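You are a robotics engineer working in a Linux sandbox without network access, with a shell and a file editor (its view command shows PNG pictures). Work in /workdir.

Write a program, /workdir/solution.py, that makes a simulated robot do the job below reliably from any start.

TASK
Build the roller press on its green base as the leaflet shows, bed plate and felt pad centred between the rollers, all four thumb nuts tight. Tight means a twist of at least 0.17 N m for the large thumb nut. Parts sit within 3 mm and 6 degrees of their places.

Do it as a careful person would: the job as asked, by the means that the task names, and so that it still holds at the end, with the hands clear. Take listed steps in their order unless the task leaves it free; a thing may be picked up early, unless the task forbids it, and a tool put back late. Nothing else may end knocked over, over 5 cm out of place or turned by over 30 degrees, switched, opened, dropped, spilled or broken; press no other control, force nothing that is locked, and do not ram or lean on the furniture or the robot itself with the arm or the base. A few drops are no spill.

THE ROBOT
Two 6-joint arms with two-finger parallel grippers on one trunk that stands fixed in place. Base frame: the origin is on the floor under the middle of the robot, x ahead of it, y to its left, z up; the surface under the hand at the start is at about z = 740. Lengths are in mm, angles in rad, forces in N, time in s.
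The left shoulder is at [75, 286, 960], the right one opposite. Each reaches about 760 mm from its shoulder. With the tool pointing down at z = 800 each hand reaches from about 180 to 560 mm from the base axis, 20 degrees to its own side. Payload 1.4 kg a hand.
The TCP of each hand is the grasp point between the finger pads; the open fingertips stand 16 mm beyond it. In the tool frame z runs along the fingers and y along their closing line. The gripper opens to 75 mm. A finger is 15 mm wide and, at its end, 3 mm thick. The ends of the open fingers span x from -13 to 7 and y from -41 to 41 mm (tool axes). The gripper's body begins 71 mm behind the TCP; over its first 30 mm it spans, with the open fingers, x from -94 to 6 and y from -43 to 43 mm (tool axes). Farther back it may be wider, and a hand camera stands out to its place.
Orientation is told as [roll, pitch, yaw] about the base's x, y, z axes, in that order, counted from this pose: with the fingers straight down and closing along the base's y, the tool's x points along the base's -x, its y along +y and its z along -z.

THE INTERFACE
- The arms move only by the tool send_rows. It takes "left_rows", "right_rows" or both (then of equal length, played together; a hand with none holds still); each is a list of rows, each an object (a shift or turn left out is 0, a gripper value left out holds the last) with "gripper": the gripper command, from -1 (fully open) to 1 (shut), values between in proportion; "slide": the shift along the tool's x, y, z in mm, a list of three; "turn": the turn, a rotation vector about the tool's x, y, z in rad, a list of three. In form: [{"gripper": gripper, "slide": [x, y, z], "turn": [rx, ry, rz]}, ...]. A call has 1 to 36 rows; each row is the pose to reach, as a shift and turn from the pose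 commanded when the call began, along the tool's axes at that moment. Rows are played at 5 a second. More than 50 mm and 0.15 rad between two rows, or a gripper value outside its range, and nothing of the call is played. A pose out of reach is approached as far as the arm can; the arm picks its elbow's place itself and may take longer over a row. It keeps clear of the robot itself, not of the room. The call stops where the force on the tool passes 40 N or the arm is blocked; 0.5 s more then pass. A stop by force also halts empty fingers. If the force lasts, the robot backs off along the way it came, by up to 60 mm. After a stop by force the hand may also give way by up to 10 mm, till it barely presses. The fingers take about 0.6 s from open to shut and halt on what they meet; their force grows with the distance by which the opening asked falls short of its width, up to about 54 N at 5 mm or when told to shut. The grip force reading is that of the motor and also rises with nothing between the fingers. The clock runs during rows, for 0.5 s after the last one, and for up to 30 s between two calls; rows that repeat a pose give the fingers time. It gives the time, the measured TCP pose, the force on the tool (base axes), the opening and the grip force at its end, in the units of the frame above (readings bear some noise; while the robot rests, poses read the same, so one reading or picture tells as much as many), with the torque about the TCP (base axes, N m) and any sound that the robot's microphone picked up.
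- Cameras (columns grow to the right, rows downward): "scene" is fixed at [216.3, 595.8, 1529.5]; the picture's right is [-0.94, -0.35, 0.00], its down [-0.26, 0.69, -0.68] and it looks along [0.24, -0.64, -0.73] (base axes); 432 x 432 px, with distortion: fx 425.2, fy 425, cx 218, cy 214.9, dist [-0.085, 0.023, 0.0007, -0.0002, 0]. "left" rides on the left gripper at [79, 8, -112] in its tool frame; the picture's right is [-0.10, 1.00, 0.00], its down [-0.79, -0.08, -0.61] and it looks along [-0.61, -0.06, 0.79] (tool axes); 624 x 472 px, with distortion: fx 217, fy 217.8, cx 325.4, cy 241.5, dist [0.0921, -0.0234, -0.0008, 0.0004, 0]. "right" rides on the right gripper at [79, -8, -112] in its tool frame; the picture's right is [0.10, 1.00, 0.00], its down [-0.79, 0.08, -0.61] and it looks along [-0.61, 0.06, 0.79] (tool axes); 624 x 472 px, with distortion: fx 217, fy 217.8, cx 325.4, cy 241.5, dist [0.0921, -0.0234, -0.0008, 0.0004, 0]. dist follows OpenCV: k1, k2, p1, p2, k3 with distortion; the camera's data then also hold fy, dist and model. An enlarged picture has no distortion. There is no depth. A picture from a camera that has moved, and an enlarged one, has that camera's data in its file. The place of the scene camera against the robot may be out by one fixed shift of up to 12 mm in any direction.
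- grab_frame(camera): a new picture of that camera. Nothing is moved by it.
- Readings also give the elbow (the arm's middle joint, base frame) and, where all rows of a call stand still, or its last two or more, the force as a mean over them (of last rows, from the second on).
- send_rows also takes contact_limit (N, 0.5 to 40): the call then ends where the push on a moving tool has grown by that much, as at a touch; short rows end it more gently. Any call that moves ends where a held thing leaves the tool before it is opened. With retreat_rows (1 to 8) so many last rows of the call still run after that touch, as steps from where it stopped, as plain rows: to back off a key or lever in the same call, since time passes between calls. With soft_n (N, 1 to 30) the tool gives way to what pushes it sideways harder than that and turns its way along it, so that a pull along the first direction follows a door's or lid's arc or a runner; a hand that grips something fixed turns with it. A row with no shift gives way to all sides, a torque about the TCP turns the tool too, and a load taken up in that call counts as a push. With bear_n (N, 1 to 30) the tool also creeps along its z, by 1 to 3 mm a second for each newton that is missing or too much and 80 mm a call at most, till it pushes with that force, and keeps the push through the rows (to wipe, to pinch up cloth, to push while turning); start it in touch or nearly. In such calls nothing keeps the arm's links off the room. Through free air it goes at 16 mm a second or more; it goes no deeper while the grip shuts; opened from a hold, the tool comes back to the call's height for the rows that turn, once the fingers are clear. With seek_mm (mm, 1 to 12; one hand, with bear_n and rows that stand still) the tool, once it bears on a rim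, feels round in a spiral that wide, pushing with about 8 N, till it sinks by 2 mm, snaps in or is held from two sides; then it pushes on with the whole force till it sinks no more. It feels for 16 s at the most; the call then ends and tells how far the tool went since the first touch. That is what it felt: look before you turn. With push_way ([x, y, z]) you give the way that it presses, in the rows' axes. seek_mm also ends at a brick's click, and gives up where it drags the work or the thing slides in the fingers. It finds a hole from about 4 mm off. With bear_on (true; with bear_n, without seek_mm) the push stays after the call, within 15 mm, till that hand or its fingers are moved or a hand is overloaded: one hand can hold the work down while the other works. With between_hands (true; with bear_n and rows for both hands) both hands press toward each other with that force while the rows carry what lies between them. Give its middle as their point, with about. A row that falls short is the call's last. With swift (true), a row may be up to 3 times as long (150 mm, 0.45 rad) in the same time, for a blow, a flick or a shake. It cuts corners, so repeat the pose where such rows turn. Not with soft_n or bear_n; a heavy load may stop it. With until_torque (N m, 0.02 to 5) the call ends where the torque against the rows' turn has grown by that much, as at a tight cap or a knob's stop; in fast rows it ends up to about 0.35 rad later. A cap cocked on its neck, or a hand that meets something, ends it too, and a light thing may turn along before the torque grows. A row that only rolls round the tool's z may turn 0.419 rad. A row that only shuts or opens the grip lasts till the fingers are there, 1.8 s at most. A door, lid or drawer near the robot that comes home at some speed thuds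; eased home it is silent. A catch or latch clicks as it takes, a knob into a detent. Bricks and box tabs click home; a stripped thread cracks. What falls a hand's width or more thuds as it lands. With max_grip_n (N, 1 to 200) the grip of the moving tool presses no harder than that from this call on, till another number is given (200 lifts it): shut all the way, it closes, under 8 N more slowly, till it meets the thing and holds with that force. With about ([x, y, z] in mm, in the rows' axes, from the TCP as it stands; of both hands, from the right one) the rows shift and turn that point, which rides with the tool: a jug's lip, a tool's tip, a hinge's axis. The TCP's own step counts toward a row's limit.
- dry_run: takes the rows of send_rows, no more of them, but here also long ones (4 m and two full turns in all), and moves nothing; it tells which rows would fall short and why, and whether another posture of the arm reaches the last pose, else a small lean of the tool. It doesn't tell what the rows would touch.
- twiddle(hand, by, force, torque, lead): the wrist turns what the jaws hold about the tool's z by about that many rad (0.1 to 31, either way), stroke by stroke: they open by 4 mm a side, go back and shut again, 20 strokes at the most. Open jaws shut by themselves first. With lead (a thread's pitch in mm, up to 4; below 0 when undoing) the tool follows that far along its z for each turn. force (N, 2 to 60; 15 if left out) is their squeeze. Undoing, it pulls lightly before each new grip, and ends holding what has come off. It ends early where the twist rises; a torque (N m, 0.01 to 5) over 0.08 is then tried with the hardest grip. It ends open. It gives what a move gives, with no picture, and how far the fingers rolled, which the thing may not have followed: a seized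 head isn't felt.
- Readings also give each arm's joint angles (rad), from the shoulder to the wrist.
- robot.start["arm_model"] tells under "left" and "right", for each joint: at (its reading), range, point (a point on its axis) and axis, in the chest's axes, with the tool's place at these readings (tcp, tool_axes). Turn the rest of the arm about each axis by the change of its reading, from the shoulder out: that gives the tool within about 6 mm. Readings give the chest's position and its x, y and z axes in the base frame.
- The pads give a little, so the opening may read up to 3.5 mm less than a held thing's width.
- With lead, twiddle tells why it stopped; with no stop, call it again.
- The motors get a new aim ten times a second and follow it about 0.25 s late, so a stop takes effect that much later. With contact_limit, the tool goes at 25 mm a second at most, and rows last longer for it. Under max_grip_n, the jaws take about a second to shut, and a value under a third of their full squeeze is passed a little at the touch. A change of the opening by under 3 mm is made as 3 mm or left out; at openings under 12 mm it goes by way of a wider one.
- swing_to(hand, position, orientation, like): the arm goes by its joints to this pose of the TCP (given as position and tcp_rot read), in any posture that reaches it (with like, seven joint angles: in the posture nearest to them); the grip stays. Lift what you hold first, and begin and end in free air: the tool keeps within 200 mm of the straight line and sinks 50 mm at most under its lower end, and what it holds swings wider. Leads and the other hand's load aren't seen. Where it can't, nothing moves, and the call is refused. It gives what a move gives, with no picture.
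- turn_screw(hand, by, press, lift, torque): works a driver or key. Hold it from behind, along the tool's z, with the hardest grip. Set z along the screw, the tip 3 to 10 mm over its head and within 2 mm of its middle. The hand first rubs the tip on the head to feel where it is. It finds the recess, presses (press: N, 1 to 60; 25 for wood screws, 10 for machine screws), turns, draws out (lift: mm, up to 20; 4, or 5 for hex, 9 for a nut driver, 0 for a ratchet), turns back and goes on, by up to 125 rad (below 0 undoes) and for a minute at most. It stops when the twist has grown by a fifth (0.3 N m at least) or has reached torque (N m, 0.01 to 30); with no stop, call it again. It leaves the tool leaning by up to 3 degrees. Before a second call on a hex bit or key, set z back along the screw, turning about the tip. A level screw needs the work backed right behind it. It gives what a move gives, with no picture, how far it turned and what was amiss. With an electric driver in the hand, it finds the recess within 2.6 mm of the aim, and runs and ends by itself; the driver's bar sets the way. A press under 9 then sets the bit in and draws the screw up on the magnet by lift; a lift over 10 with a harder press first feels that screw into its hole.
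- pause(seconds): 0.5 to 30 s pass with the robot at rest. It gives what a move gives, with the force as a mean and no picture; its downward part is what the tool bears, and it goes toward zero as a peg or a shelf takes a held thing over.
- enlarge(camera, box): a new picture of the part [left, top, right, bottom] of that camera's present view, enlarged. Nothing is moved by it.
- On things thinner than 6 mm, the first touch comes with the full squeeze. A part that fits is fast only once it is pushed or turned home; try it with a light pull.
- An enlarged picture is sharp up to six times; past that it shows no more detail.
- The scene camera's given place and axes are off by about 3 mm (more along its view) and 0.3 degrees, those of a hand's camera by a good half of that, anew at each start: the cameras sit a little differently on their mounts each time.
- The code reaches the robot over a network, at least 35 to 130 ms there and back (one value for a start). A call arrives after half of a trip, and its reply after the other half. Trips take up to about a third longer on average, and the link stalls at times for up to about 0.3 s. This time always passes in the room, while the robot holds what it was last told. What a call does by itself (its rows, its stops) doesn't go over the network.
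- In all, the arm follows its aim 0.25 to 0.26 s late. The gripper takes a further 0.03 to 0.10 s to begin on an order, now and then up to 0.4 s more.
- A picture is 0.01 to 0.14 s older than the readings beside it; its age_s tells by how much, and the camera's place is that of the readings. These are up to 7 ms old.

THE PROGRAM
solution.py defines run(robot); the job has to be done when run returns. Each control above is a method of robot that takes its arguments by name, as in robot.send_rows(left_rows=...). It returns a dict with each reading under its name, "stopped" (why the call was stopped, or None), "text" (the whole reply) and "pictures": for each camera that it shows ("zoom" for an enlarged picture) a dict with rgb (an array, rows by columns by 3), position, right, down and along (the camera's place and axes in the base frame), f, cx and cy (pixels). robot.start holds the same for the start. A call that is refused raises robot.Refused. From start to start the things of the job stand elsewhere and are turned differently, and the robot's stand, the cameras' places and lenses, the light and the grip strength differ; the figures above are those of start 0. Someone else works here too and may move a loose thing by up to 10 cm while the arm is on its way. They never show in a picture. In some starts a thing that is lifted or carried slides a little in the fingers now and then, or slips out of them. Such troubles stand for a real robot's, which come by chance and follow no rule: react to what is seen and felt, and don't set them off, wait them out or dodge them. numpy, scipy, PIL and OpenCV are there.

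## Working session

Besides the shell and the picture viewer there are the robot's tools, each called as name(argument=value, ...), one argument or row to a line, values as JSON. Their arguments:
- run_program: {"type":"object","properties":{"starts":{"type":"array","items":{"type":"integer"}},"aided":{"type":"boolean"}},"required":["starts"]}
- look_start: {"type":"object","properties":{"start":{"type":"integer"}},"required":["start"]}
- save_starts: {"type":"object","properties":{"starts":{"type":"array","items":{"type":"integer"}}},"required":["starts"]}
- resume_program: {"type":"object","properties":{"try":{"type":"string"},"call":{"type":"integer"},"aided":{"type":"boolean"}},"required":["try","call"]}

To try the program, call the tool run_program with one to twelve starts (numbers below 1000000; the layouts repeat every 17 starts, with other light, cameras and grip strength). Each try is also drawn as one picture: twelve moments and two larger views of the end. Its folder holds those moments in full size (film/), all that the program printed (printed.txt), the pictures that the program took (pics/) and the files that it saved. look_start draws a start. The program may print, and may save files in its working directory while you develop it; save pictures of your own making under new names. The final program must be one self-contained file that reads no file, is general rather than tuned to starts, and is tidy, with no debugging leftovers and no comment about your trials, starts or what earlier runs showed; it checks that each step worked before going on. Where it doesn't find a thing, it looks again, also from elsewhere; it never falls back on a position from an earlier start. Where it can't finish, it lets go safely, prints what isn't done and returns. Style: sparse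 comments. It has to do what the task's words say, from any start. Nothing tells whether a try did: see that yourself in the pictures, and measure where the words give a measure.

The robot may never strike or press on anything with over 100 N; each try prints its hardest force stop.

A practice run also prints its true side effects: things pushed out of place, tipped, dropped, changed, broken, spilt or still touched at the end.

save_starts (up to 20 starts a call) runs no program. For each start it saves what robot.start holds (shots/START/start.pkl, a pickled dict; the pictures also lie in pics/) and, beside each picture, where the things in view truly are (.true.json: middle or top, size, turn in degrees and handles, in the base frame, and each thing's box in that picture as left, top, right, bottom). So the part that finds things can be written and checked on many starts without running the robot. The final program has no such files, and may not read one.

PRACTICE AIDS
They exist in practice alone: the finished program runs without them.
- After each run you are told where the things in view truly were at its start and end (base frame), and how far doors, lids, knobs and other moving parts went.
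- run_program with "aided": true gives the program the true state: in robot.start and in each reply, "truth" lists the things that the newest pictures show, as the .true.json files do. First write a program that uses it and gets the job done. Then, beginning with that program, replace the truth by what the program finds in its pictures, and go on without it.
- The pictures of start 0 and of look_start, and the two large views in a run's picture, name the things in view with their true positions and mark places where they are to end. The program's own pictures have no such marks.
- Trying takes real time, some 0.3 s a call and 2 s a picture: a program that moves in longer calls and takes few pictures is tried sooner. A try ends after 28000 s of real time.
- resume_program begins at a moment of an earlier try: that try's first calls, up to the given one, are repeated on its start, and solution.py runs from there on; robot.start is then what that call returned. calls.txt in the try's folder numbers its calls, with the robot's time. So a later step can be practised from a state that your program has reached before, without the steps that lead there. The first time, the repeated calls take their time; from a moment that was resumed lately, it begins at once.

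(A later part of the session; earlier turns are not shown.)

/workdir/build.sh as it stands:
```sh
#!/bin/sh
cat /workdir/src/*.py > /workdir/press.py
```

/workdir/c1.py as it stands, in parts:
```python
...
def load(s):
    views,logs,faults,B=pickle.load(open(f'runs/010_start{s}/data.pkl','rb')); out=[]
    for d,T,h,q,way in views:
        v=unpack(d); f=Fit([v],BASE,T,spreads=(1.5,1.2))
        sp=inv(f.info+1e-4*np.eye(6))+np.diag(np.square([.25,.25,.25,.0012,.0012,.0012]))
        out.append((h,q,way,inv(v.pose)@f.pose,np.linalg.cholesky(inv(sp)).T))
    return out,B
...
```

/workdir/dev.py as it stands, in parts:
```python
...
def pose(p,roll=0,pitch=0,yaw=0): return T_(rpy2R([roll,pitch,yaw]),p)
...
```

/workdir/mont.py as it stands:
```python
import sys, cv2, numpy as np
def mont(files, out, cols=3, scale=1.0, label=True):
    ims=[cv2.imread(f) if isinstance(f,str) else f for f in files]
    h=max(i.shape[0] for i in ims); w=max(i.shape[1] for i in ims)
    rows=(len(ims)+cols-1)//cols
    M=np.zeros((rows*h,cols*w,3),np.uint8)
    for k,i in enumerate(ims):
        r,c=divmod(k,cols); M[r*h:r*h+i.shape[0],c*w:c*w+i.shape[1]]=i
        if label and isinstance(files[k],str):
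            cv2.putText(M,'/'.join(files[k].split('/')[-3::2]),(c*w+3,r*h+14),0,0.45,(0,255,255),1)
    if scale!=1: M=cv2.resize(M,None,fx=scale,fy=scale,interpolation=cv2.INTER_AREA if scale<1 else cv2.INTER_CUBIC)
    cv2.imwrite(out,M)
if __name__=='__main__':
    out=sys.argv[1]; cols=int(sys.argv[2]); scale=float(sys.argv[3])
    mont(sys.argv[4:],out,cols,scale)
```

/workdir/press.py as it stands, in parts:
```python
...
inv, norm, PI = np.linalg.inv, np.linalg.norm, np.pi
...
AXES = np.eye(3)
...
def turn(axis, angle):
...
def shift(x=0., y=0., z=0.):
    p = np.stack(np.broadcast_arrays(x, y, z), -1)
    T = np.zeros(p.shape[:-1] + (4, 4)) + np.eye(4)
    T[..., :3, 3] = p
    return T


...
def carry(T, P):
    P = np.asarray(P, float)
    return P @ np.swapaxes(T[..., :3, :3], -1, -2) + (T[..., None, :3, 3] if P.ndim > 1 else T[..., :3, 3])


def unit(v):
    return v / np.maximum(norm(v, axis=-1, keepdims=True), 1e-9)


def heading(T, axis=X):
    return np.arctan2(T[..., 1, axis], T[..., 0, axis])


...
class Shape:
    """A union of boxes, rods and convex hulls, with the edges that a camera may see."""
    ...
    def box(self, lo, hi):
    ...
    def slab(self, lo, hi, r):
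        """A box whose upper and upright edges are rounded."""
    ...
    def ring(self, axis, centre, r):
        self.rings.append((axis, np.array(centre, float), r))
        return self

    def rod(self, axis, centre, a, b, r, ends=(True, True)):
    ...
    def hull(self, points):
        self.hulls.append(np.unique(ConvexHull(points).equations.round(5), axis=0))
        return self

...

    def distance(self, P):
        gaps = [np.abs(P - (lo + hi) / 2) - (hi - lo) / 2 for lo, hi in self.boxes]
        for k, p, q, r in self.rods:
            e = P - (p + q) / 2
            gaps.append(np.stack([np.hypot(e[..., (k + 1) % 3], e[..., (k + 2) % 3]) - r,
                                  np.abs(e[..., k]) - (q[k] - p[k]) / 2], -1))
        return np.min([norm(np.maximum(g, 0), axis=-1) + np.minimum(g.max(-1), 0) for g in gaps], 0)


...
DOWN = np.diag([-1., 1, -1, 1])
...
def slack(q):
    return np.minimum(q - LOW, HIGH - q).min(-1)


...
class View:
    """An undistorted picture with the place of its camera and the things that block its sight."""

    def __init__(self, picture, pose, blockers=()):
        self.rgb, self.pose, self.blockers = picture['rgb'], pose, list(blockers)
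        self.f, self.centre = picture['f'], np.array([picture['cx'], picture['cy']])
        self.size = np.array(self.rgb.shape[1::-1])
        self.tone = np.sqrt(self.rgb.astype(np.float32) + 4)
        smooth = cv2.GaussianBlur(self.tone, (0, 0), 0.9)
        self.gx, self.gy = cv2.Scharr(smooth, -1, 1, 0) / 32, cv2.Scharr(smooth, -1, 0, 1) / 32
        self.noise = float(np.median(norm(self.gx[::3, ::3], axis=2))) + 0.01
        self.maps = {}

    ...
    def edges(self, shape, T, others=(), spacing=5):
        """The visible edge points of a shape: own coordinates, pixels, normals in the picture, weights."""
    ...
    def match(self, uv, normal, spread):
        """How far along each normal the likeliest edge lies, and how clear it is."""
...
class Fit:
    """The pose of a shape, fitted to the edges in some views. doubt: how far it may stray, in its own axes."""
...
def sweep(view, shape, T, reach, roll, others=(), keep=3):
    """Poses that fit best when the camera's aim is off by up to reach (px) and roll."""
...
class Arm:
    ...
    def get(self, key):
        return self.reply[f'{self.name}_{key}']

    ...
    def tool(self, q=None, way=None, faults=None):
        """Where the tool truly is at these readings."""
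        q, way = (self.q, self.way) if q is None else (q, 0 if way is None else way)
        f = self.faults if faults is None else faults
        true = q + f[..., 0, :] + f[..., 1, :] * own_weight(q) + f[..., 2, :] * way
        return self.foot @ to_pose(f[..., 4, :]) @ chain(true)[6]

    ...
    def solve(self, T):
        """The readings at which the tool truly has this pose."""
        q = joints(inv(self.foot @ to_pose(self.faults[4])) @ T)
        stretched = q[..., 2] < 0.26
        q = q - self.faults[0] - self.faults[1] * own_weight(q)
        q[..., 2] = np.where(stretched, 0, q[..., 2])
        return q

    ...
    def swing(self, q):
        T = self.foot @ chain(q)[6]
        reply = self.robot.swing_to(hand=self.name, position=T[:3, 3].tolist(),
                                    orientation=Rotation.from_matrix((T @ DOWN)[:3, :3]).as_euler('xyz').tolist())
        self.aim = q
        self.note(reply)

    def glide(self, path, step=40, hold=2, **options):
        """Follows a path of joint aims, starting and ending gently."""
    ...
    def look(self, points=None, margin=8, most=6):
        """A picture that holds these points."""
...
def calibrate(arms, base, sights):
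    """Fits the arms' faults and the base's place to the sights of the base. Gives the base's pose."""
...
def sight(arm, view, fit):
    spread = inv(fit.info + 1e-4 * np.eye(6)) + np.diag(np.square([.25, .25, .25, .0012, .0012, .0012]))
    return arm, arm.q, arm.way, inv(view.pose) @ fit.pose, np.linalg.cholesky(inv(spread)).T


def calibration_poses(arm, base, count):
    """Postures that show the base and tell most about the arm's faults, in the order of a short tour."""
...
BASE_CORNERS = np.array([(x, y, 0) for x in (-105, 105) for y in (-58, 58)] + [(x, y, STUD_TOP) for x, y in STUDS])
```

View /workdir/tmp/a.png

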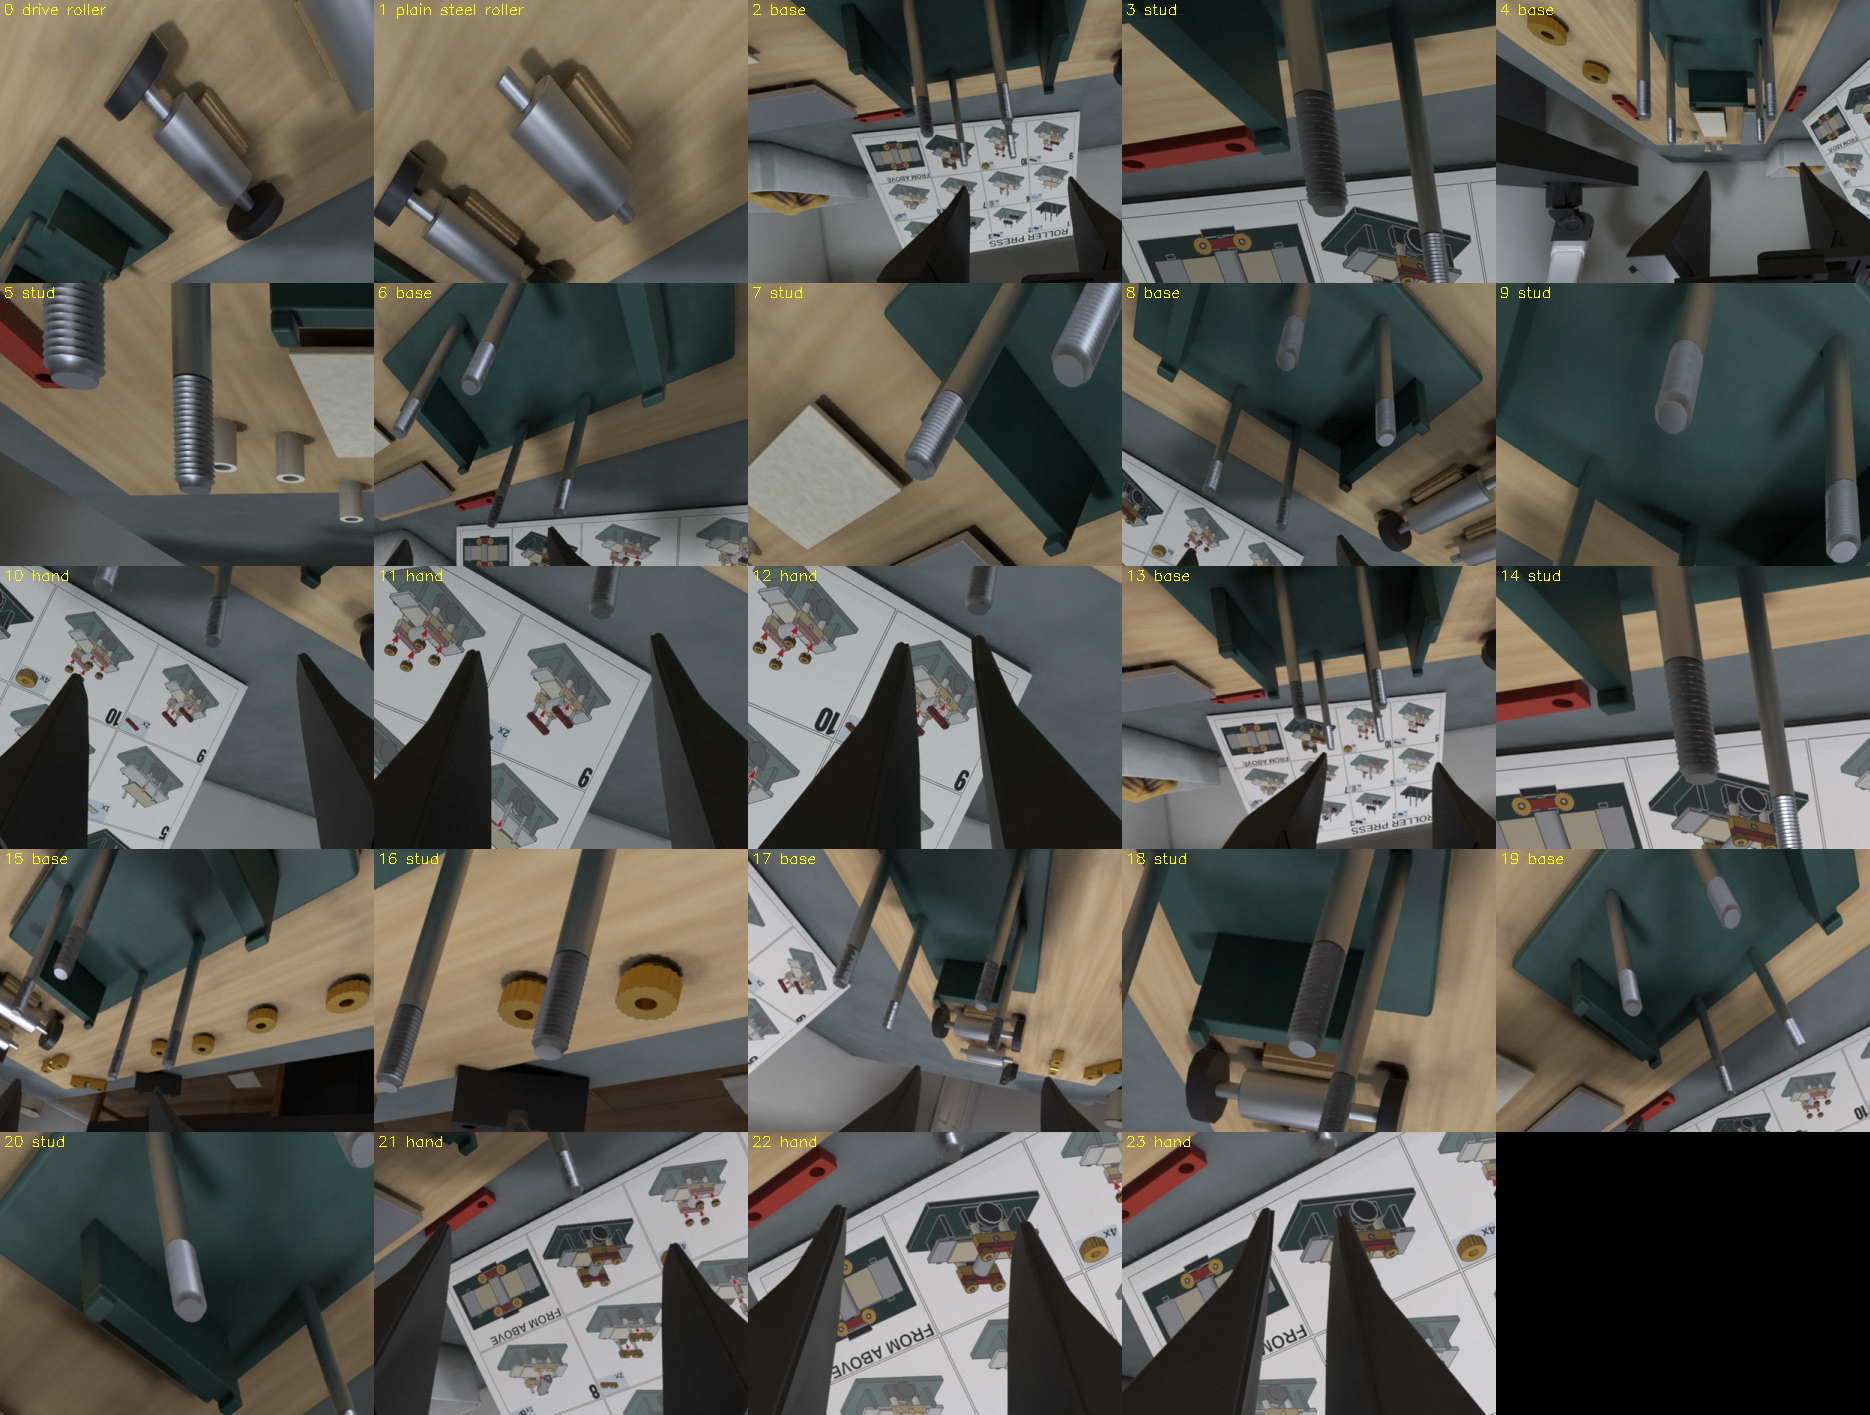

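View /workdir/tmp/b.png

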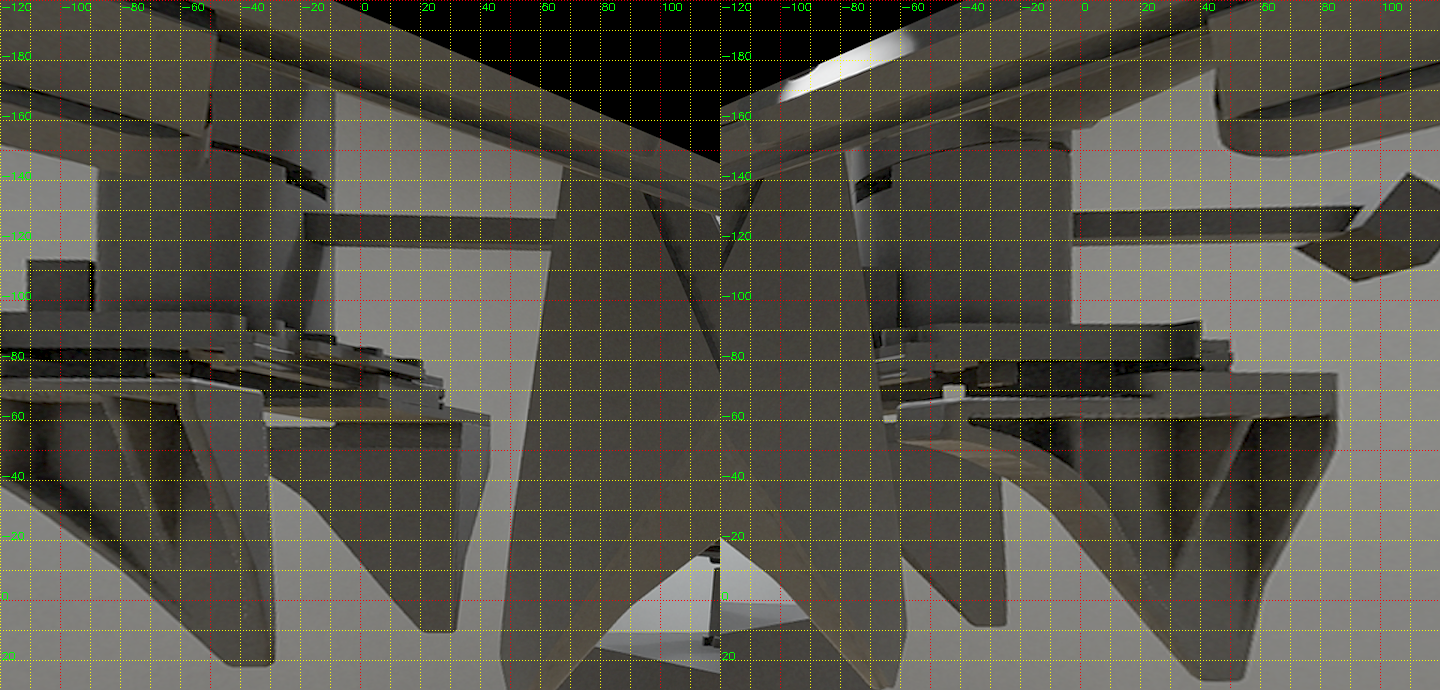

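```bash
cd /workdir; cat > s2.py <<'E'
import json,glob
short={'green press base':'B','black saddle':'K','brass saddle':'Y','red bar':'R','drive roller':'D','plain steel roller':'P','press bed plate':'pl','hard felt pad':'f','white spacer':'S','large thumb nut':'N'}
for s in range(17):
    seen={}
    for f in sorted(glob.glob(f'shots/{s}/pics/*.true.json')):
        for t in json.load(open(f))['things']:
            seen[(t['name'],tuple(round(c) for c in t['centre']))]=t
    o=[]
    for (n,c),t in sorted(seen.items(),key=lambda kv:list(short).index(kv[0][0]) if kv[0][0] in short else 99):
        k=short.get(n,n)
        if k in('D','P','N','f') : continue
        o.append('%s%d,%d,%d'%(k,*c)+('/%d'%t['yaw'] if k!='S' else '')+('^%d'%t['tilt'] if t['tilt']>2 else ''))
    print(s,' '.join(o))
E
python s2.py; python mont.py tmp/a.png 3 1.4 shots/0/pics/*scene.png shots/2/pics/*scene.png shots/3/pics/*scene.png shots/8/pics/*scene.png shots/12/pics/*scene.png shots/14/pics/*scene.png
```

```text
0 B555,-10,808/-90 K328,44,747/87^90 K334,269,762/20^10 Y395,280,759/-90 Y426,285,759/-90 R395,-190,754/-90 R465,-168,754/89 pl620,-275,761/-90 S499,-386,761 S441,-418,752 S467,-379,761 S681,-317,752
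1 B505,40,808/-90 K272,258,747/-74^90 K397,220,765/-90 Y341,355,759/141 Y397,330,759/-90 R363,-158,754/89 R556,-104,754/7 pl570,-225,761/-90 S340,-357,761 S428,-319,761 S324,-292,761 S478,-301,761
2 B555,40,808/-90 K406,216,765/-177 K365,115,765/-86 Y357,375,759/33 Y457,393,759/-9 R395,-140,754/-90 R461,-164,754/-60 pl620,-225,761/-90 S427,-241,761 S460,-244,761 S693,-292,752 S518,-290,761
3 B516,145,808/-89 K306,77,765/-70 K280,420,756/-92 Y348,462,759/-93 Y398,499,759/127 R340,-66,754/106 R397,-40,754/-90 pl570,-125,761/-90 S472,-219,761 S510,-246,761 S334,-153,761 S412,-211,761
4 B466,87,808/-74 K241,302,763/1^13 K347,270,765/-90 Y283,443,759/119 Y281,371,759/149 R293,-117,754/-52 R347,-90,754/-90 pl520,-175,761/-90 S307,-307,761 S599,-169,752 S273,-270,761 S339,-291,761
5 B455,90,808/-90 K267,169,765/-98 K305,268,765/168 Y245,371,758/170^13 Y347,380,759/-90 R282,-145,754/-19 R348,-25,754/106 pl520,-175,761/-90 S335,-265,761 S404,-328,747^90 S586,-202,752 S281,-183,761
6 B455,140,808/-90 K217,198,747/92^90 K347,320,765/-90 Y295,430,759/-90 Y358,467,759/127 R302,-67,754/-104 R590,-6,745/-69 pl520,-125,761/-90 S272,-280,747^90 S378,-188,761 S316,-207,761 S341,-112,761
7 B505,190,808/-90 K283,369,756/-88 K455,577,765/41 Y318,482,759/-17 Y397,480,759/-90 R332,32,754/-12 R397,10,754/-90 pl570,-75,761/-90 S485,-192,761 S501,-138,761 S353,-118,761 S379,-167,761
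8 B455,40,808/-90 K230,185,761/47^11 K434,428,765/69 Y269,322,759/58 Y347,330,759/-90 R295,-140,754/-90 R585,-124,745/90 pl520,-225,761/-90 S431,-328,761 S397,-341,761 S376,-258,761 S345,-239,761
9 B455,140,808/-90 K213,340,747/119^90 K218,246,747/-60^90 Y266,461,759/-89 Y347,430,759/-90 R568,59,754/-157 R348,-16,754/0 pl520,-125,761/-90 S446,-245,761 S315,-163,761 S358,-193,761 S402,-191,761
10 B505,90,808/-90 K285,167,762/25^11 K283,254,762/-149^11 Y305,425,759/-80 Y397,380,759/-90 R600,24,754/73 R391,-123,754/-70 pl570,-175,761/-90 S462,-243,761 S418,-193,761 S468,-281,761 S383,-331,747^90
11 B455,90,808/-90 K237,242,763/-174^11 K218,135,747/-119^90 Y264,389,759/89 Y317,391,759/75 R303,-135,754/166 R411,-50,754/-176 pl520,-175,761/-90 S278,-260,761 S271,-228,761 S404,-245,761 S450,-255,761
12 B555,90,808/-90 K331,172,761/-56^12 K322,289,747/-107^90 Y369,416,759/-161 Y447,380,759/-90 R395,-90,754/-90 R665,67,754/165 pl620,-175,761/-90 S570,-265,761 S464,-199,761 S408,-283,761 S526,-243,761
13 B492,133,808/111 K270,325,747/82^90 K397,320,765/-90 Y305,478,759/115 Y413,489,759/176 R351,-3,754/142 R647,-38,745/-96 pl570,-125,761/-90 S322,-121,761 S388,-271,752 S637,-171,752 S449,-251,761
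14 B555,140,808/-90 K342,219,764/164^13 K339,385,763/-14^12 Y341,454,756/109^21 Y435,467,759/-99 R698,-46,745/-93 R389,-57,754/27 pl620,-125,761/-90 S373,-256,761 S425,-183,761 S524,-185,761 S681,-136,752
15 B508,107,808/99 K287,313,763/175^11 K262,211,747/-108^90 Y317,415,759/20 Y378,374,759/176 R350,-151,754/119 R630,55,751/74^20 pl570,-175,761/-90 S386,-303,761 S494,-233,761 S516,-298,761 S458,-259,761
16 B555,40,808/-90 K331,163,762/-144^10 K321,-50,747/-70^90 Y392,371,759/-91 Y454,354,759/60 R381,-160,754/-97 R494,-111,754/-176 pl620,-225,761/-90 S368,-318,761 S432,-241,761 S538,-293,761 S500,-332,761
```

View /workdir/tmp/a.png

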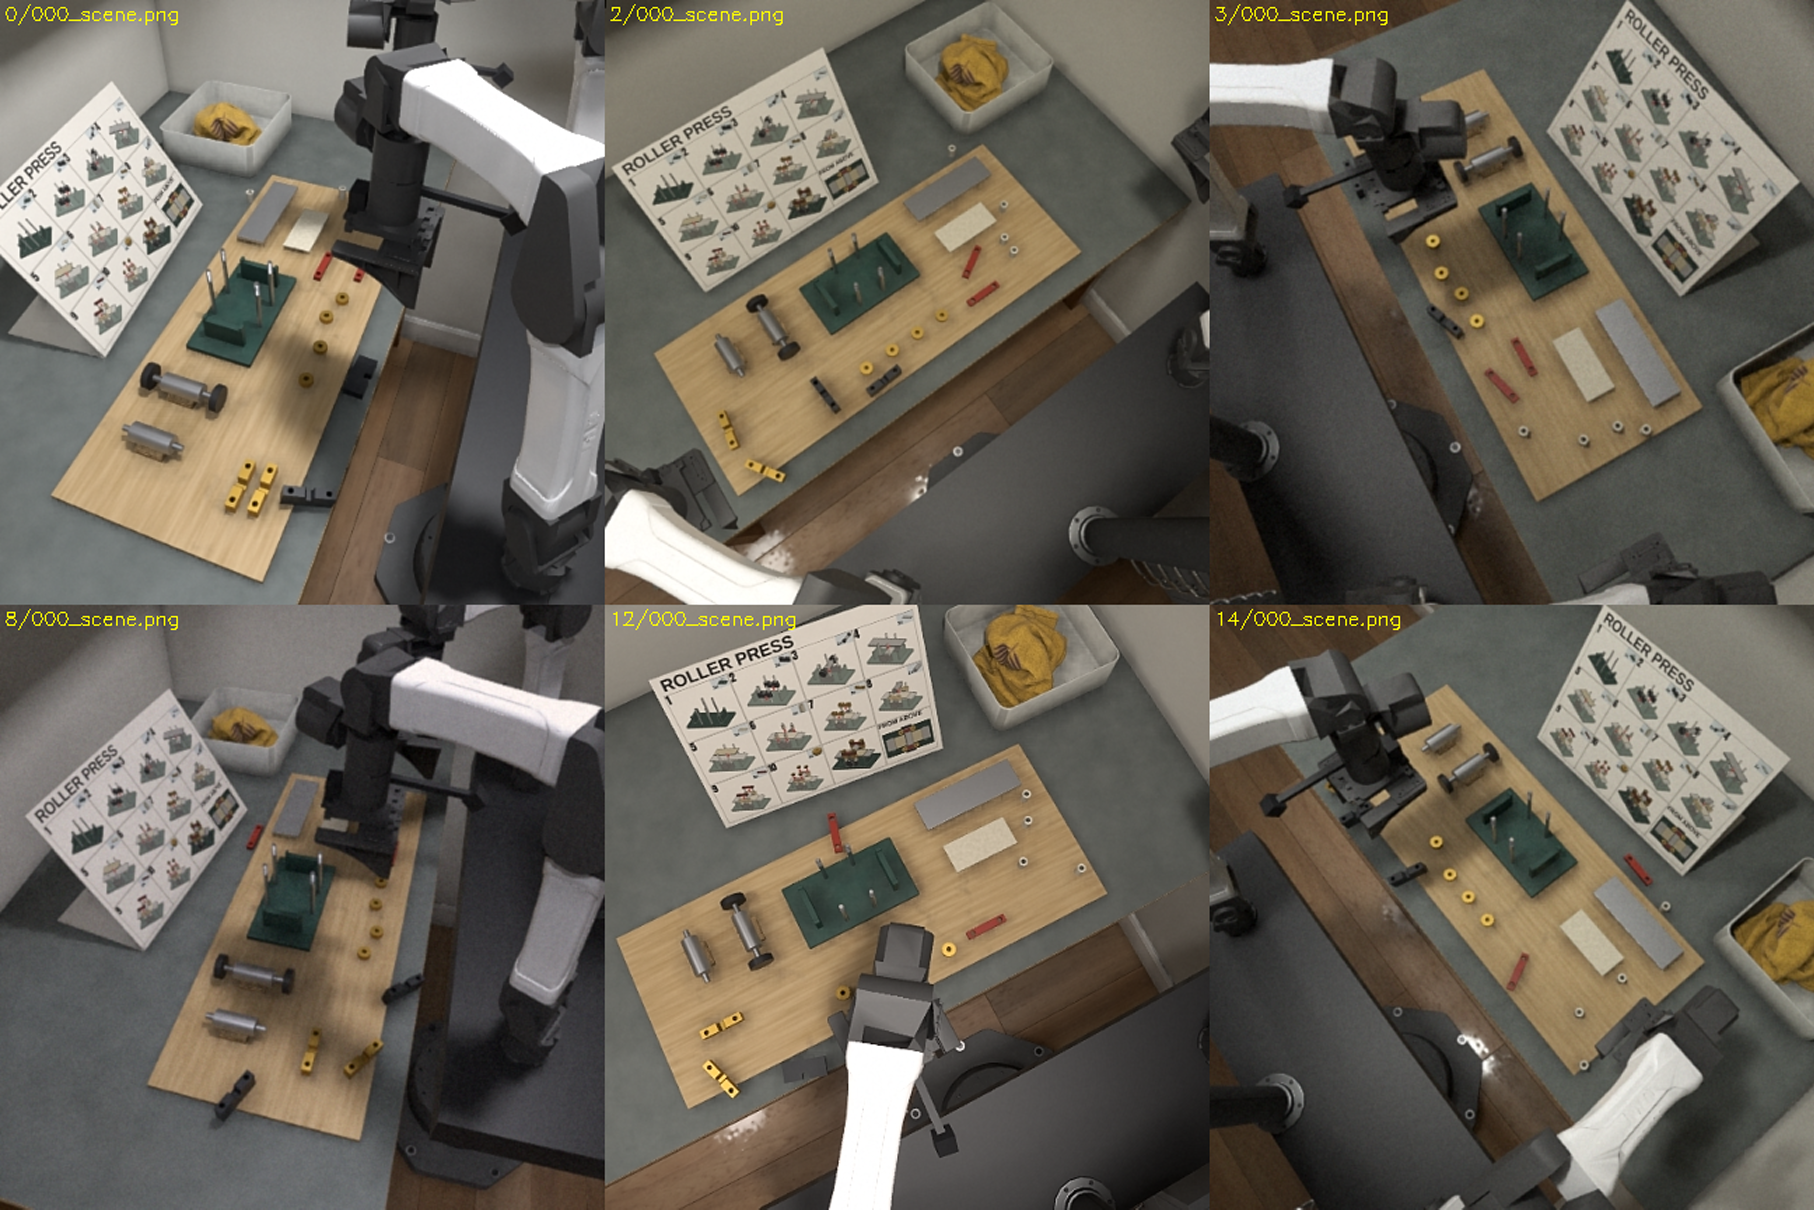

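```bash
cd /workdir; head -8 runs/012_start8/calls.txt | cut -c1-200; tail -3 runs/012_start8/calls.txt | cut -c1-200; ls runs; for r in runs/*; do grep -l -i "stop" $r/printed.txt 2>/dev/null; done; cat runs/00[3-6]*/printed.txt | tail -30 | cut -c1-250
```

```text
1 1.5 s swing_to
2 3.1 s swing_to
3 7.2 s send_rows
4 7.3 s enlarge
5 12.3 s send_rows
6 12.4 s enlarge
7 17.8 s send_rows
8 17.9 s enlarge
81 148.3 s send_rows
82 148.4 s enlarge
83 152.4 s send_rows
002_start0
003_start0
004_start1
005_start11
005_start5
006_start6
007_start6
008_start1
009_start1
010_start0
010_start13
010_start6
010_start7
011_start6
012_start8
runs/002_start0/printed.txt
runs/003_start0/printed.txt
-10 [-15.6 -16.8 -31.  -35.7 -31.7 -34.4] [-15. -16. -32. -36. -32. -35.] [ 0.2 -0.3 -0.2] [2.38, -1.84, -0.54]
-9 [-14.7 -16.5 -30.9 -35.1 -31.9 -35.4] [-15. -16. -30. -34. -32. -35.] [-0.5  0.4 -0.7] [2.5, -1.01, -0.5]
-8 [-14.9 -16.6 -30.  -35.9 -32.  -35.6] [-15. -16. -30. -34. -32. -35.] [-0.5  0.3 -0.5] [1.99, -1.29, -0.44]
-7 [-13.3 -15.1 -31.7 -33.9 -31.1 -34.3] [-13. -16. -30. -34. -30. -33.] [-0.4  0.3 -0.3] [2.28, -1.12, 0.4]
-6 [-11.  -16.  -29.5 -35.4 -29.1 -34. ] [-11. -16. -30. -34. -30. -33.] [-0.3 -0.  -0.1] [3.26, -1.4, 1.39]
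-5 [-11.3 -14.8 -22.2 -35.2 -26.6 -26.3] [-11. -16. -22. -36. -26. -26.] [0.1 0.  0.3] [2.86, -0.9, 0.76]
-4 [ -8.9 -14.1 -16.3 -30.9 -24.9 -26.6] [ -9. -15. -15. -33. -25. -26.] [ 0.1  0.  -0.1] [2.73, -0.55, 0.83]
-3 [ -9.  -13.8 -15.6 -17.2 -21.8 -18.9] [ -8. -15. -15. -19. -21. -19.] [ 0.2 -0.2  0.1] [0.51, 0.16, 0.0]
-2 [ -8.3 -14.6 -10.2 -19.  -20.5 -16.5] [ -8. -15. -11. -19. -21. -17.] [ 0.1 -0.1  0.2] [2.05, 0.12, 1.32]
-1 [ -7.5 -14.3  -9.7 -18.5 -15.  -13. ] [ -8. -15. -11. -17. -16. -14.] [0.  0.2 0.4] [0.96, 0.04, 1.2]
0 [ -6.9 -13.9  -7.7 -14.1 -12.7  -9. ] [ -8. -15.  -8. -13. -12. -10.] [0.  0.7 0.3] [0.33, 0.33, 1.05]
1 [ -5.2 -12.8  -0.8  -6.5  -9.3  -5.2] [ -4. -15.  -1.  -8.  -9.  -5.] [ 0.2 -0.5  0.8] [-0.08, 0.84, 0.93]
step
Traceback (most recent call last):
  File "solution.py", line 15, in run
    a.rows([a.K.fk(q0+d)]); print(a.rd['clock'],np.round((a.q()-q0-d)*1000))
    ~~~~~~^^^^^^^^^^^^^^^^
  File "/workdir/dev.py", line 24, in rows
    s.rd=s.r.send_rows(**{s.h+'_rows':rows},**kw); s.cmd=Ts[-1]; s.qc=s.K.ik(s.cmd,s.q())[0]
         ~~~~~~~~~~~~~^^^^^^^^^^^^^^^^^^^^^^^^^^^
Refused: row 1 steps farther than a row can; nothing moved
```

```bash
cd /workdir; python - <<'E'
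import re
s=open('src/a_geometry.py').read()
s=s.replace('''    def distance(self, P):''','''    def cloud(self, step=3.5):
        """Balls (x, y, z, radius) that stand for the shape in a test for collisions."""
        runs = [(p, q, 0) for p, q in self.lines] + [(p + r * AXES[k], q - r * AXES[k], r) for k, p, q, r in self.flanks
                                                     if q[k] - p[k] > 2 * r]
        balls = [np.linspace(np.r_[p, r], np.r_[q, r], int(norm(q - p) / step) + 2) for p, q, r in runs]
        for k, c, r in self.rings:
            t = np.linspace(0, 2 * PI, int(2 * PI * r / step) + 1, endpoint=False)
            balls.append(np.c_[c + r * np.c_[np.cos(t), np.sin(t)] @ AXES[[(k + 1) % 3, (k + 2) % 3]], 0 * t])
        return np.concatenate(balls)

    def distance(self, P):''')
open('src/a_geometry.py','w').write(s)
E
cat > src/d_models.py <<'E'
# ---------------------------------------------------------------- the press and the hand

TABLE, BOARD = 740., 749.
PLATE_TOP, STUD_TOP = 14., 118.4
STUDS = [(x, y) for y in (42, -42) for x in (26, -26)]


def base_shape():
    shape = Shape().slab([-105, -58, 0], [105, 58, PLATE_TOP], 2.8)
    for x in (72, -72):
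        shape.box([x - 4.8, -34.6, PLATE_TOP], [x + 4.8, 34.6, 54.25])
        for y in (29.3, -34.6):
            shape.box([x - 4.8, y, 54.25], [x + 4.8, y + 5.3, 60.15])
    for x, y in STUDS:
        shape.rod(Z, [x, y, 0], PLATE_TOP, STUD_TOP - 1, 3.85, (True, False)).ring(Z, [x, y, STUD_TOP], 2.9)
    return shape


def block(length, width, height):
    half = np.array([length, width, height]) / 2
    return Shape().box(-half, half)


def bar_shape(height, notch=0., gap=10.6, hole=4.5):
    top, floor = height / 2, height / 2 - notch
    side = [(-36, -top), (36, -top), (36, top)]
    side += [(gap / 2, top), (gap / 2, floor), (-gap / 2, floor), (-gap / 2, top)] * (notch > 0) + [(-36, top)]
    shape = Shape()
    for (x, z), (u, w) in zip(side, side[1:] + side[:1]):
        shape.lines += [(np.array(p, float), np.array(q, float)) for p, q in
                        (((x, 7, z), (u, 7, w)), ((x, -7, z), (u, -7, w)), ((x, -7, z), (x, 7, z)))]
    shape.boxes = [(np.array([a, -7., -top]), np.array([b, 7., c]))
                   for a, b, c in ((-36, 36, floor), (-36, -gap / 2, top), (gap / 2, 36, top))[:3 if notch else 1]]
    for x, z in itertools.product((26, -26), (top, -top)):
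        shape.ring(Z, [x, 0, z], hole)
    return shape


def sleeve_shape(radius, height, hole):
    top = height / 2
    return Shape().rod(Z, [0, 0, 0], -top, top, radius).ring(Z, [0, 0, top], hole).ring(Z, [0, 0, -top], hole)


def roller_shape(length, wheels, body=32, r=15, axle=5, wheel=12, wr=22):
    shape = Shape().rod(X, [0, 0, 0], -body, body, r)
    end = length / 2 - wheel * wheels
    shape.rod(X, [0, 0, 0], body, end, axle).rod(X, [0, 0, 0], -end, -body, axle)
    if wheels:
        shape.rod(X, [0, 0, 0], end, length / 2, wr).rod(X, [0, 0, 0], -length / 2, -end, wr)
    return shape


class Kind:
    def __init__(self, name, shape):
        self.name, self.shape, self.cloud = name, shape, shape.cloud()
        self.radius = (norm(self.cloud[:, :3], axis=1) + self.cloud[:, 3]).max()
        lo, hi = (self.cloud[:, :3] - self.cloud[:, 3:]).min(0), (self.cloud[:, :3] + self.cloud[:, 3:]).max(0)
        self.corners = np.array(list(itertools.product(*zip(lo, hi))))


BASE = Kind('green press base', base_shape())
BLACK = Kind('black saddle', bar_shape(32, 11))
BRASS = Kind('brass saddle', bar_shape(20, 11))
RED = Kind('red bar', bar_shape(10))
SPACER = Kind('white spacer', sleeve_shape(7.5, 24, 4.5))
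NUT = Kind('large thumb nut', sleeve_shape(12, 14, 4))
DRIVE = Kind('drive roller', roller_shape(128, True))
PLAIN = Kind('plain steel roller', roller_shape(98, False))
PLATE = Kind('press bed plate', block(190, 56, 8))
FELT = Kind('hard felt pad', block(120, 54, 4))
KINDS = [BASE, BLACK, BRASS, RED, SPACER, NUT, DRIVE, PLAIN, PLATE, FELT]

# Cuts through a finger: z, x from and to, inner and outer face beyond half the opening.
FINGER = np.array([(15.5, -7, 6.3, 0, 2.8), (-12, -31, 6.6, 1.8, 7.5), (-38, -55, 7, 3.4, 18), (-55, -94, 7, 4.5, 24.5),
                   (-66, -94, 7, 4.5, 24.5)])
BODY = (Shape().box([-94, -43, -92], [7, 43, -65]).rod(Z, [-44, 0, 0], -275, -92, 34)
        .box([-20, -15, -130], [80, 15, -118]).box([70, -22, -138], [101, 22, -105]))
BODY_CORNERS = np.array([c for lo, hi in BODY.boxes for c in itertools.product(*zip(lo, hi))])


def hand_shape(width):
    shape = Shape().box([-94, -43, -92], [6, 43, -65]).rod(Z, [-44, 0, 0], -170, -92, 29)
    for side in (1, -1):
        for pair in zip(FINGER, FINGER[1:]):
            shape.hull([(x, side * (width / 2 + y), z) for z, a, b, c, d in pair for x in (a, b) for y in (c, d)])
    return shape


def hand_points(width):
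    return np.vstack([[(x, side * (width / 2 + y), z) for z, a, b, c, d in FINGER[:4] for x in (a, b) for y in (c, d)
                       for side in (1, -1)], BODY_CORNERS])


def hand_gap(P, width):
    """The distance from points in the tool's frame to the hand."""
    x, y, z = P[..., X], np.abs(P[..., Y]) - width / 2, P[..., Z]
    back, front, inner, outer = (np.interp(-z, -FINGER[:, 0], c) for c in FINGER[:, 1:].T)
    g = np.stack([np.maximum(0.74 * (back - x), x - front), np.maximum(inner - y, 0.95 * (y - outer)),
                  np.maximum(z - FINGER[0, 0], FINGER[-1, 0] - z)], -1)
    return np.minimum(norm(np.maximum(g, 0), axis=-1) + np.minimum(g.max(-1), 0), BODY.distance(P))


HAND_CORNERS = np.array([(x, y, z) for y in (-45, 45) for x, z in ((0, 16), (-94, -60), (100, -100), (-80, -170))])


class Thing:
    def __init__(self, kind, pose):
        self.kind, self.pose = kind, pose


def clearance(T, width, things, ground=BOARD, enough=30.):
    """How far the hand stays from the things and the ground, for a row of tool poses."""
    H, back = carry(T, hand_points(width)), inv(T)
    gap = np.minimum(H[..., Z].min(1) - ground, enough)
    for thing in things:
        kind = thing.kind
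        near = np.flatnonzero(hand_gap(carry(back, thing.pose[:3, 3]), width) - kind.radius < gap)
        if len(near):
            balls = hand_gap(carry(back[near] @ thing.pose, kind.cloud[:, :3]), width) - kind.cloud[:, 3]
            tips = kind.shape.distance(carry(inv(thing.pose), H[near]))
            gap[near] = np.min([gap[near], balls.min(1), tips.min(1)], 0)
    return gap


E
./build.sh; cat > devl.py <<'E'
import sys,time,pickle,io,os
sys.path.insert(0,'/workdir')
from press import *
import press
np.set_printoptions(precision=3,suppress=True,linewidth=200)
def log(*a):
    with open('log.txt','a') as f: print(*a,file=f)
class Counter:
    def __init__(s,r,n=0): s.r=r; s.n=n; s.start=r.start; s.Refused=r.Refused; s.truth=r.start.get('truth'); s.last=r.start
    def __getattr__(s,k):
        f=getattr(s.r,k)
        def g(**kw):
            s.n+=1; o=f(**kw); s.last=o
            if o.get('truth'): s.truth=o['truth']
            return o
        return g
KN={k.name:k for k in KINDS}
def save(name,robot,obj):
    class P(pickle.Pickler):
        def persistent_id(s,o):
            if isinstance(o,Counter): return 'robot'
            if isinstance(o,Kind) and KN.get(o.name) is o: return o.name
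    with open(name+'.ck','wb') as f: P(f).dump((robot.n,obj))
    log('CHECKPOINT',name,'call',robot.n)
def load(path,robot):
    class U(pickle.Unpickler):
        def persistent_load(s,p): return robot if p=='robot' else KN[p]
    n,obj=U(open(path,'rb')).load()
    if robot is not None: robot.n=n
    return obj
def draw(v,items,others=(),scale=1.5):
    im=cv2.resize(v.rgb[...,::-1],None,fx=scale,fy=scale,interpolation=cv2.INTER_CUBIC)
    for sh,T in items:
        P,uv,n,L=v.edges(sh,T,others,4)
        if len(P)==0: continue
        d,w=v.match(uv,n,1.5)
        for (x,y),dd,ww in zip((uv+.5)*scale-.5,d,w): cv2.circle(im,(int(x*16),int(y*16)),12,(0,255,0) if abs(dd)<1 and ww>.2 else (255,0,255),-1,cv2.LINE_AA,4)
    return im
def pack(v): return dict(rgb=v.rgb,f=v.f,cx=v.centre[0],cy=v.centre[1],pose=v.pose,blockers=v.blockers)
def unpack(d): return View(d,d['pose'],d['blockers'])
def tpose(t): return shift(*t['centre'])@turn(Z,np.radians(t['yaw']))
def down(p,yaw=0,pitch=0,roll=0): return shift(*p)@turn(Z,yaw)@turn(Y,-pitch)@turn(X,roll)@DOWN
def park(a): return a.solve(down([270,440*a.side,1010],0.5*a.side,0.3))
def safe(a,q,zmin=905):
    path=np.linspace(a.aim,q,12); ok=carry(a.tool(path),HAND_CORNERS)[...,Z].min(1)
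    if ok.min()>min(zmin,ok[0]-1,ok[-1]-1): return [q]
    m=(a.aim+q)/2; m[1]-=.25; return [m,q]
def over(a,q,things,w=75,need=20):
    for lift in (0,.15,.3,.45,.6):
        d=np.array([0,-lift,0,lift,0,0])*[1,1,1,.5,1,1]; P=[a.aim+d,q+d,q] if lift else [q]
        W=np.vstack([a.aim]+P); F=np.vstack([np.linspace(u,v,14) for u,v in zip(W,W[1:])])
        c=clearance(a.tool(F),w,things)
        if c.min()>=min(need,c[0]-1,c[-1]-1): return P
    log('no path'); return P
def calib(robot,n=8):
    arms=[Arm(robot,h) for h in ('left','right')]
    t=[t for t in robot.start['truth'] if 'base' in t['name']][0]; B=tpose(t)@shift(0,0,-59)
    for a in arms: a.swing(park(a))
    sights=[]; views=[]
    for a in arms:
        for k,q in enumerate(calibration_poses(a,B,n)):
            a.glide(safe(a,q),hold=3); wide=k<2
            v=a.look(carry(B,BASE_CORNERS),margin=40 if wide else 12); t0=time.process_time()
            c=sweep(v,BASE.shape,B,(0.22 if k==0 else 0.15 if k<3 else 0.07)*v.f,.2 if wide else .04,keep=6 if wide else 3)
            f=max((Fit([v],BASE.shape,U) for U in c),key=lambda f:f.score)
            views.append((pack(v),f.pose,a.name,a.q,a.way,a.log[-1]))
            if f.score>.62: sights.append(sight(a,v,f)); B,r=calibrate(arms,B,sights)
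        a.glide(safe(a,park(a)))
    log('res',r.round(1)); log(B[:3,3],heading(B))
    return arms,B,sights,views
def viewposes(a,P,things,dist=(170,240),slant=(0,.9),n=4000,seed=1,elbow=.9):
    rng=np.random.default_rng(seed)
    spot=turn(Y,rng.uniform(-.3,.3,n))@turn(X,rng.uniform(.2,.6,n))
    eye=turn(Z,rng.uniform(-PI,PI,n))@turn(Y,rng.uniform(*slant,n))@shift(0,0,rng.uniform(*dist,n))@turn(X,PI)@turn(Z,rng.uniform(-PI,PI,n))
    T=shift(*P)@eye@inv(spot)@inv(a.mount); q,c=a.solve(T),carry(T,HAND_CORNERS)
    ok=np.flatnonzero((slack(q)>.12)&(c[...,X].min(1)>150)&(T[:,2,2]<-.4)&(q[:,2]>elbow))
    ok=ok[clearance(T[ok],75,things)>25]
    return q[ok],unit(eye[ok,:3,3])
def truthmap(robot,B):
    t=[t for t in robot.start['truth'] if 'base' in t['name']][0]; return B@inv(tpose(t)@shift(0,0,-59))
def truththings(truth,M): return [Thing(KN[t['name']],M@tpose(t)@shift(0,0,-59*('base' in t['name']))@turn(X,PI/2*(t['tilt']>60))) for t in truth if t['name'] in KN]
def cube(P,r): return np.array(P)+r*np.array(list(itertools.product((1,-1),repeat=3)))
E
cat > solution.py <<'E'
import sys; sys.path.insert(0,'/workdir')
from devl import *
def run(robot):
    robot=Counter(robot)
    arms,B,sights,views=calib(robot,9); M=truthmap(robot,B); out=[]; done=set()
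    things=truththings(robot.start['truth'],M); save('cal',robot,(arms,B,M,things,sights))
    for a in arms:
        for t,th in zip(robot.start['truth'],things):
            T=th.pose
            if 'base' in t['name'] or t['name'] in done or (T[1,3]>30)!=(a.side>0) or t['tilt']>5 or T[0,3]>560: continue
            done.add(t['name']); q,e=viewposes(a,T[:3,3],things,(140,220),(0,1.1)); used=[]; log(t['name'],len(q))
            for k in range(min(4,len(q))):
                sc=e[:,2] if not used else -np.max(e@np.array(used).T,1)
                i=(sc-.03*np.abs(q-a.q).max(1)).argmax(); used.append(e[i]); a.glide(over(a,q[i],things),hold=3)
                v=a.look(carry(T,th.kind.corners*1.1),margin=8); out.append((t['name'],T,pack(v)))
        a.glide(over(a,park(a),things))
    pickle.dump((out,B,[a.faults for a in arms]),open('data.pkl','wb'))
    save('seen',robot,(arms,B,M,things,sights))
E
python -c "
from devl import *
class R: start=pickle.load(open('shots/8/start.pkl','rb'))
a=Arm(R,'left'); th=[Thing(BASE,shift(455,40,749)@turn(Z,-PI/2))]
t=time.time(); q,e=viewposes(a,[347,330,759],th); print(len(q),time.time()-t,[len(k.cloud) for k in KINDS])"
```

```text
1853 0.09510517120361328 [818, 242, 226, 164, 50, 60, 269, 109, 312, 224]
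```

run_program(
  starts=[8],
  aided=true,
)

```text
start 8: the program ran to its end; ended at 201 s after 115 calls; force stops 3, the hardest at 90 N; side effects: none; picture: runs/013_start8/film.png
truly, at the start (base frame, mm): green press base middle [455.0, 40.0, 808.0], turned -90.0 degrees; black saddle middle [230.0, 185.0, 761.0], turned 47.0 degrees; brass saddle middle [269.0, 322.0, 759.0], turned 58.0 degrees; red bar middle [295.0, -140.0, 754.0], turned -90.0 degrees; black saddle middle [434.0, 428.0, 765.0], turned 69.0 degrees; brass saddle middle [347.0, 330.0, 759.0], turned -90.0 degrees; red bar middle [585.0, -124.0, 745.0], turned 90.0 degrees; drive roller middle [470.0, 226.0, 773.0], turned -90.0 degrees; press bed plate middle [520.0, -225.0, 761.0], turned -90.0 degrees; hard felt pad middle [428.0, -200.0, 759.0], turned -90.0 degrees; plain steel roller middle [470.0, 319.0, 773.0], turned -90.0 degrees; white spacer middle [431.0, -328.0, 761.0], turned -172.0 degrees; white spacer middle [397.0, -341.0, 761.0], turned -10.0 degrees; white spacer middle [376.0, -258.0, 761.0], turned -87.0 degrees; white spacer middle [345.0, -239.0, 761.0], turned -45.0 degrees; large thumb nut middle [305.0, 127.0, 756.0], turned -90.0 degrees
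truly, at the end (base frame, mm): green press base middle [459.0, 43.0, 808.0], turned -89.0 degrees; black saddle middle [230.0, 185.0, 761.0], turned 47.0 degrees; brass saddle middle [271.0, 323.0, 759.0], turned 58.0 degrees; red bar middle [301.0, -138.0, 754.0], turned -89.0 degrees; black saddle middle [450.0, 438.0, 765.0], turned 83.0 degrees; brass saddle middle [348.0, 332.0, 759.0], turned -89.0 degrees; red bar middle [585.0, -124.0, 745.0], turned 90.0 degrees; drive roller middle [472.0, 228.0, 773.0], turned -92.0 degrees; press bed plate middle [527.0, -221.0, 761.0], turned -89.0 degrees; hard felt pad middle [435.0, -197.0, 759.0], turned -89.0 degrees; plain steel roller middle [472.0, 322.0, 773.0], turned -89.0 degrees; white spacer middle [439.0, -325.0, 761.0], turned -171.0 degrees; white spacer middle [405.0, -339.0, 761.0], turned -9.0 degrees; white spacer middle [383.0, -256.0, 761.0], turned -86.0 degrees; white spacer middle [352.0, -237.0, 761.0], turned -44.0 degrees; large thumb nut middle [308.0, 129.0, 756.0], turned -89.0 degrees
STOPPED stopped in row 4 (right hand): the force on the tool passed its limit at 48 N (the readings are from after the stop); the commanded pose is now the measured one
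STOPPED stopped in row 3 (right hand): the force on the tool passed its limit at 90 N (the readings are from after the stop); the commanded pose is now the measured one
STOPPED stopped in row 3 (right hand): the force on the tool passed its limit at 48 N (the readings are from after the stop); the commanded pose is now the measured one
```

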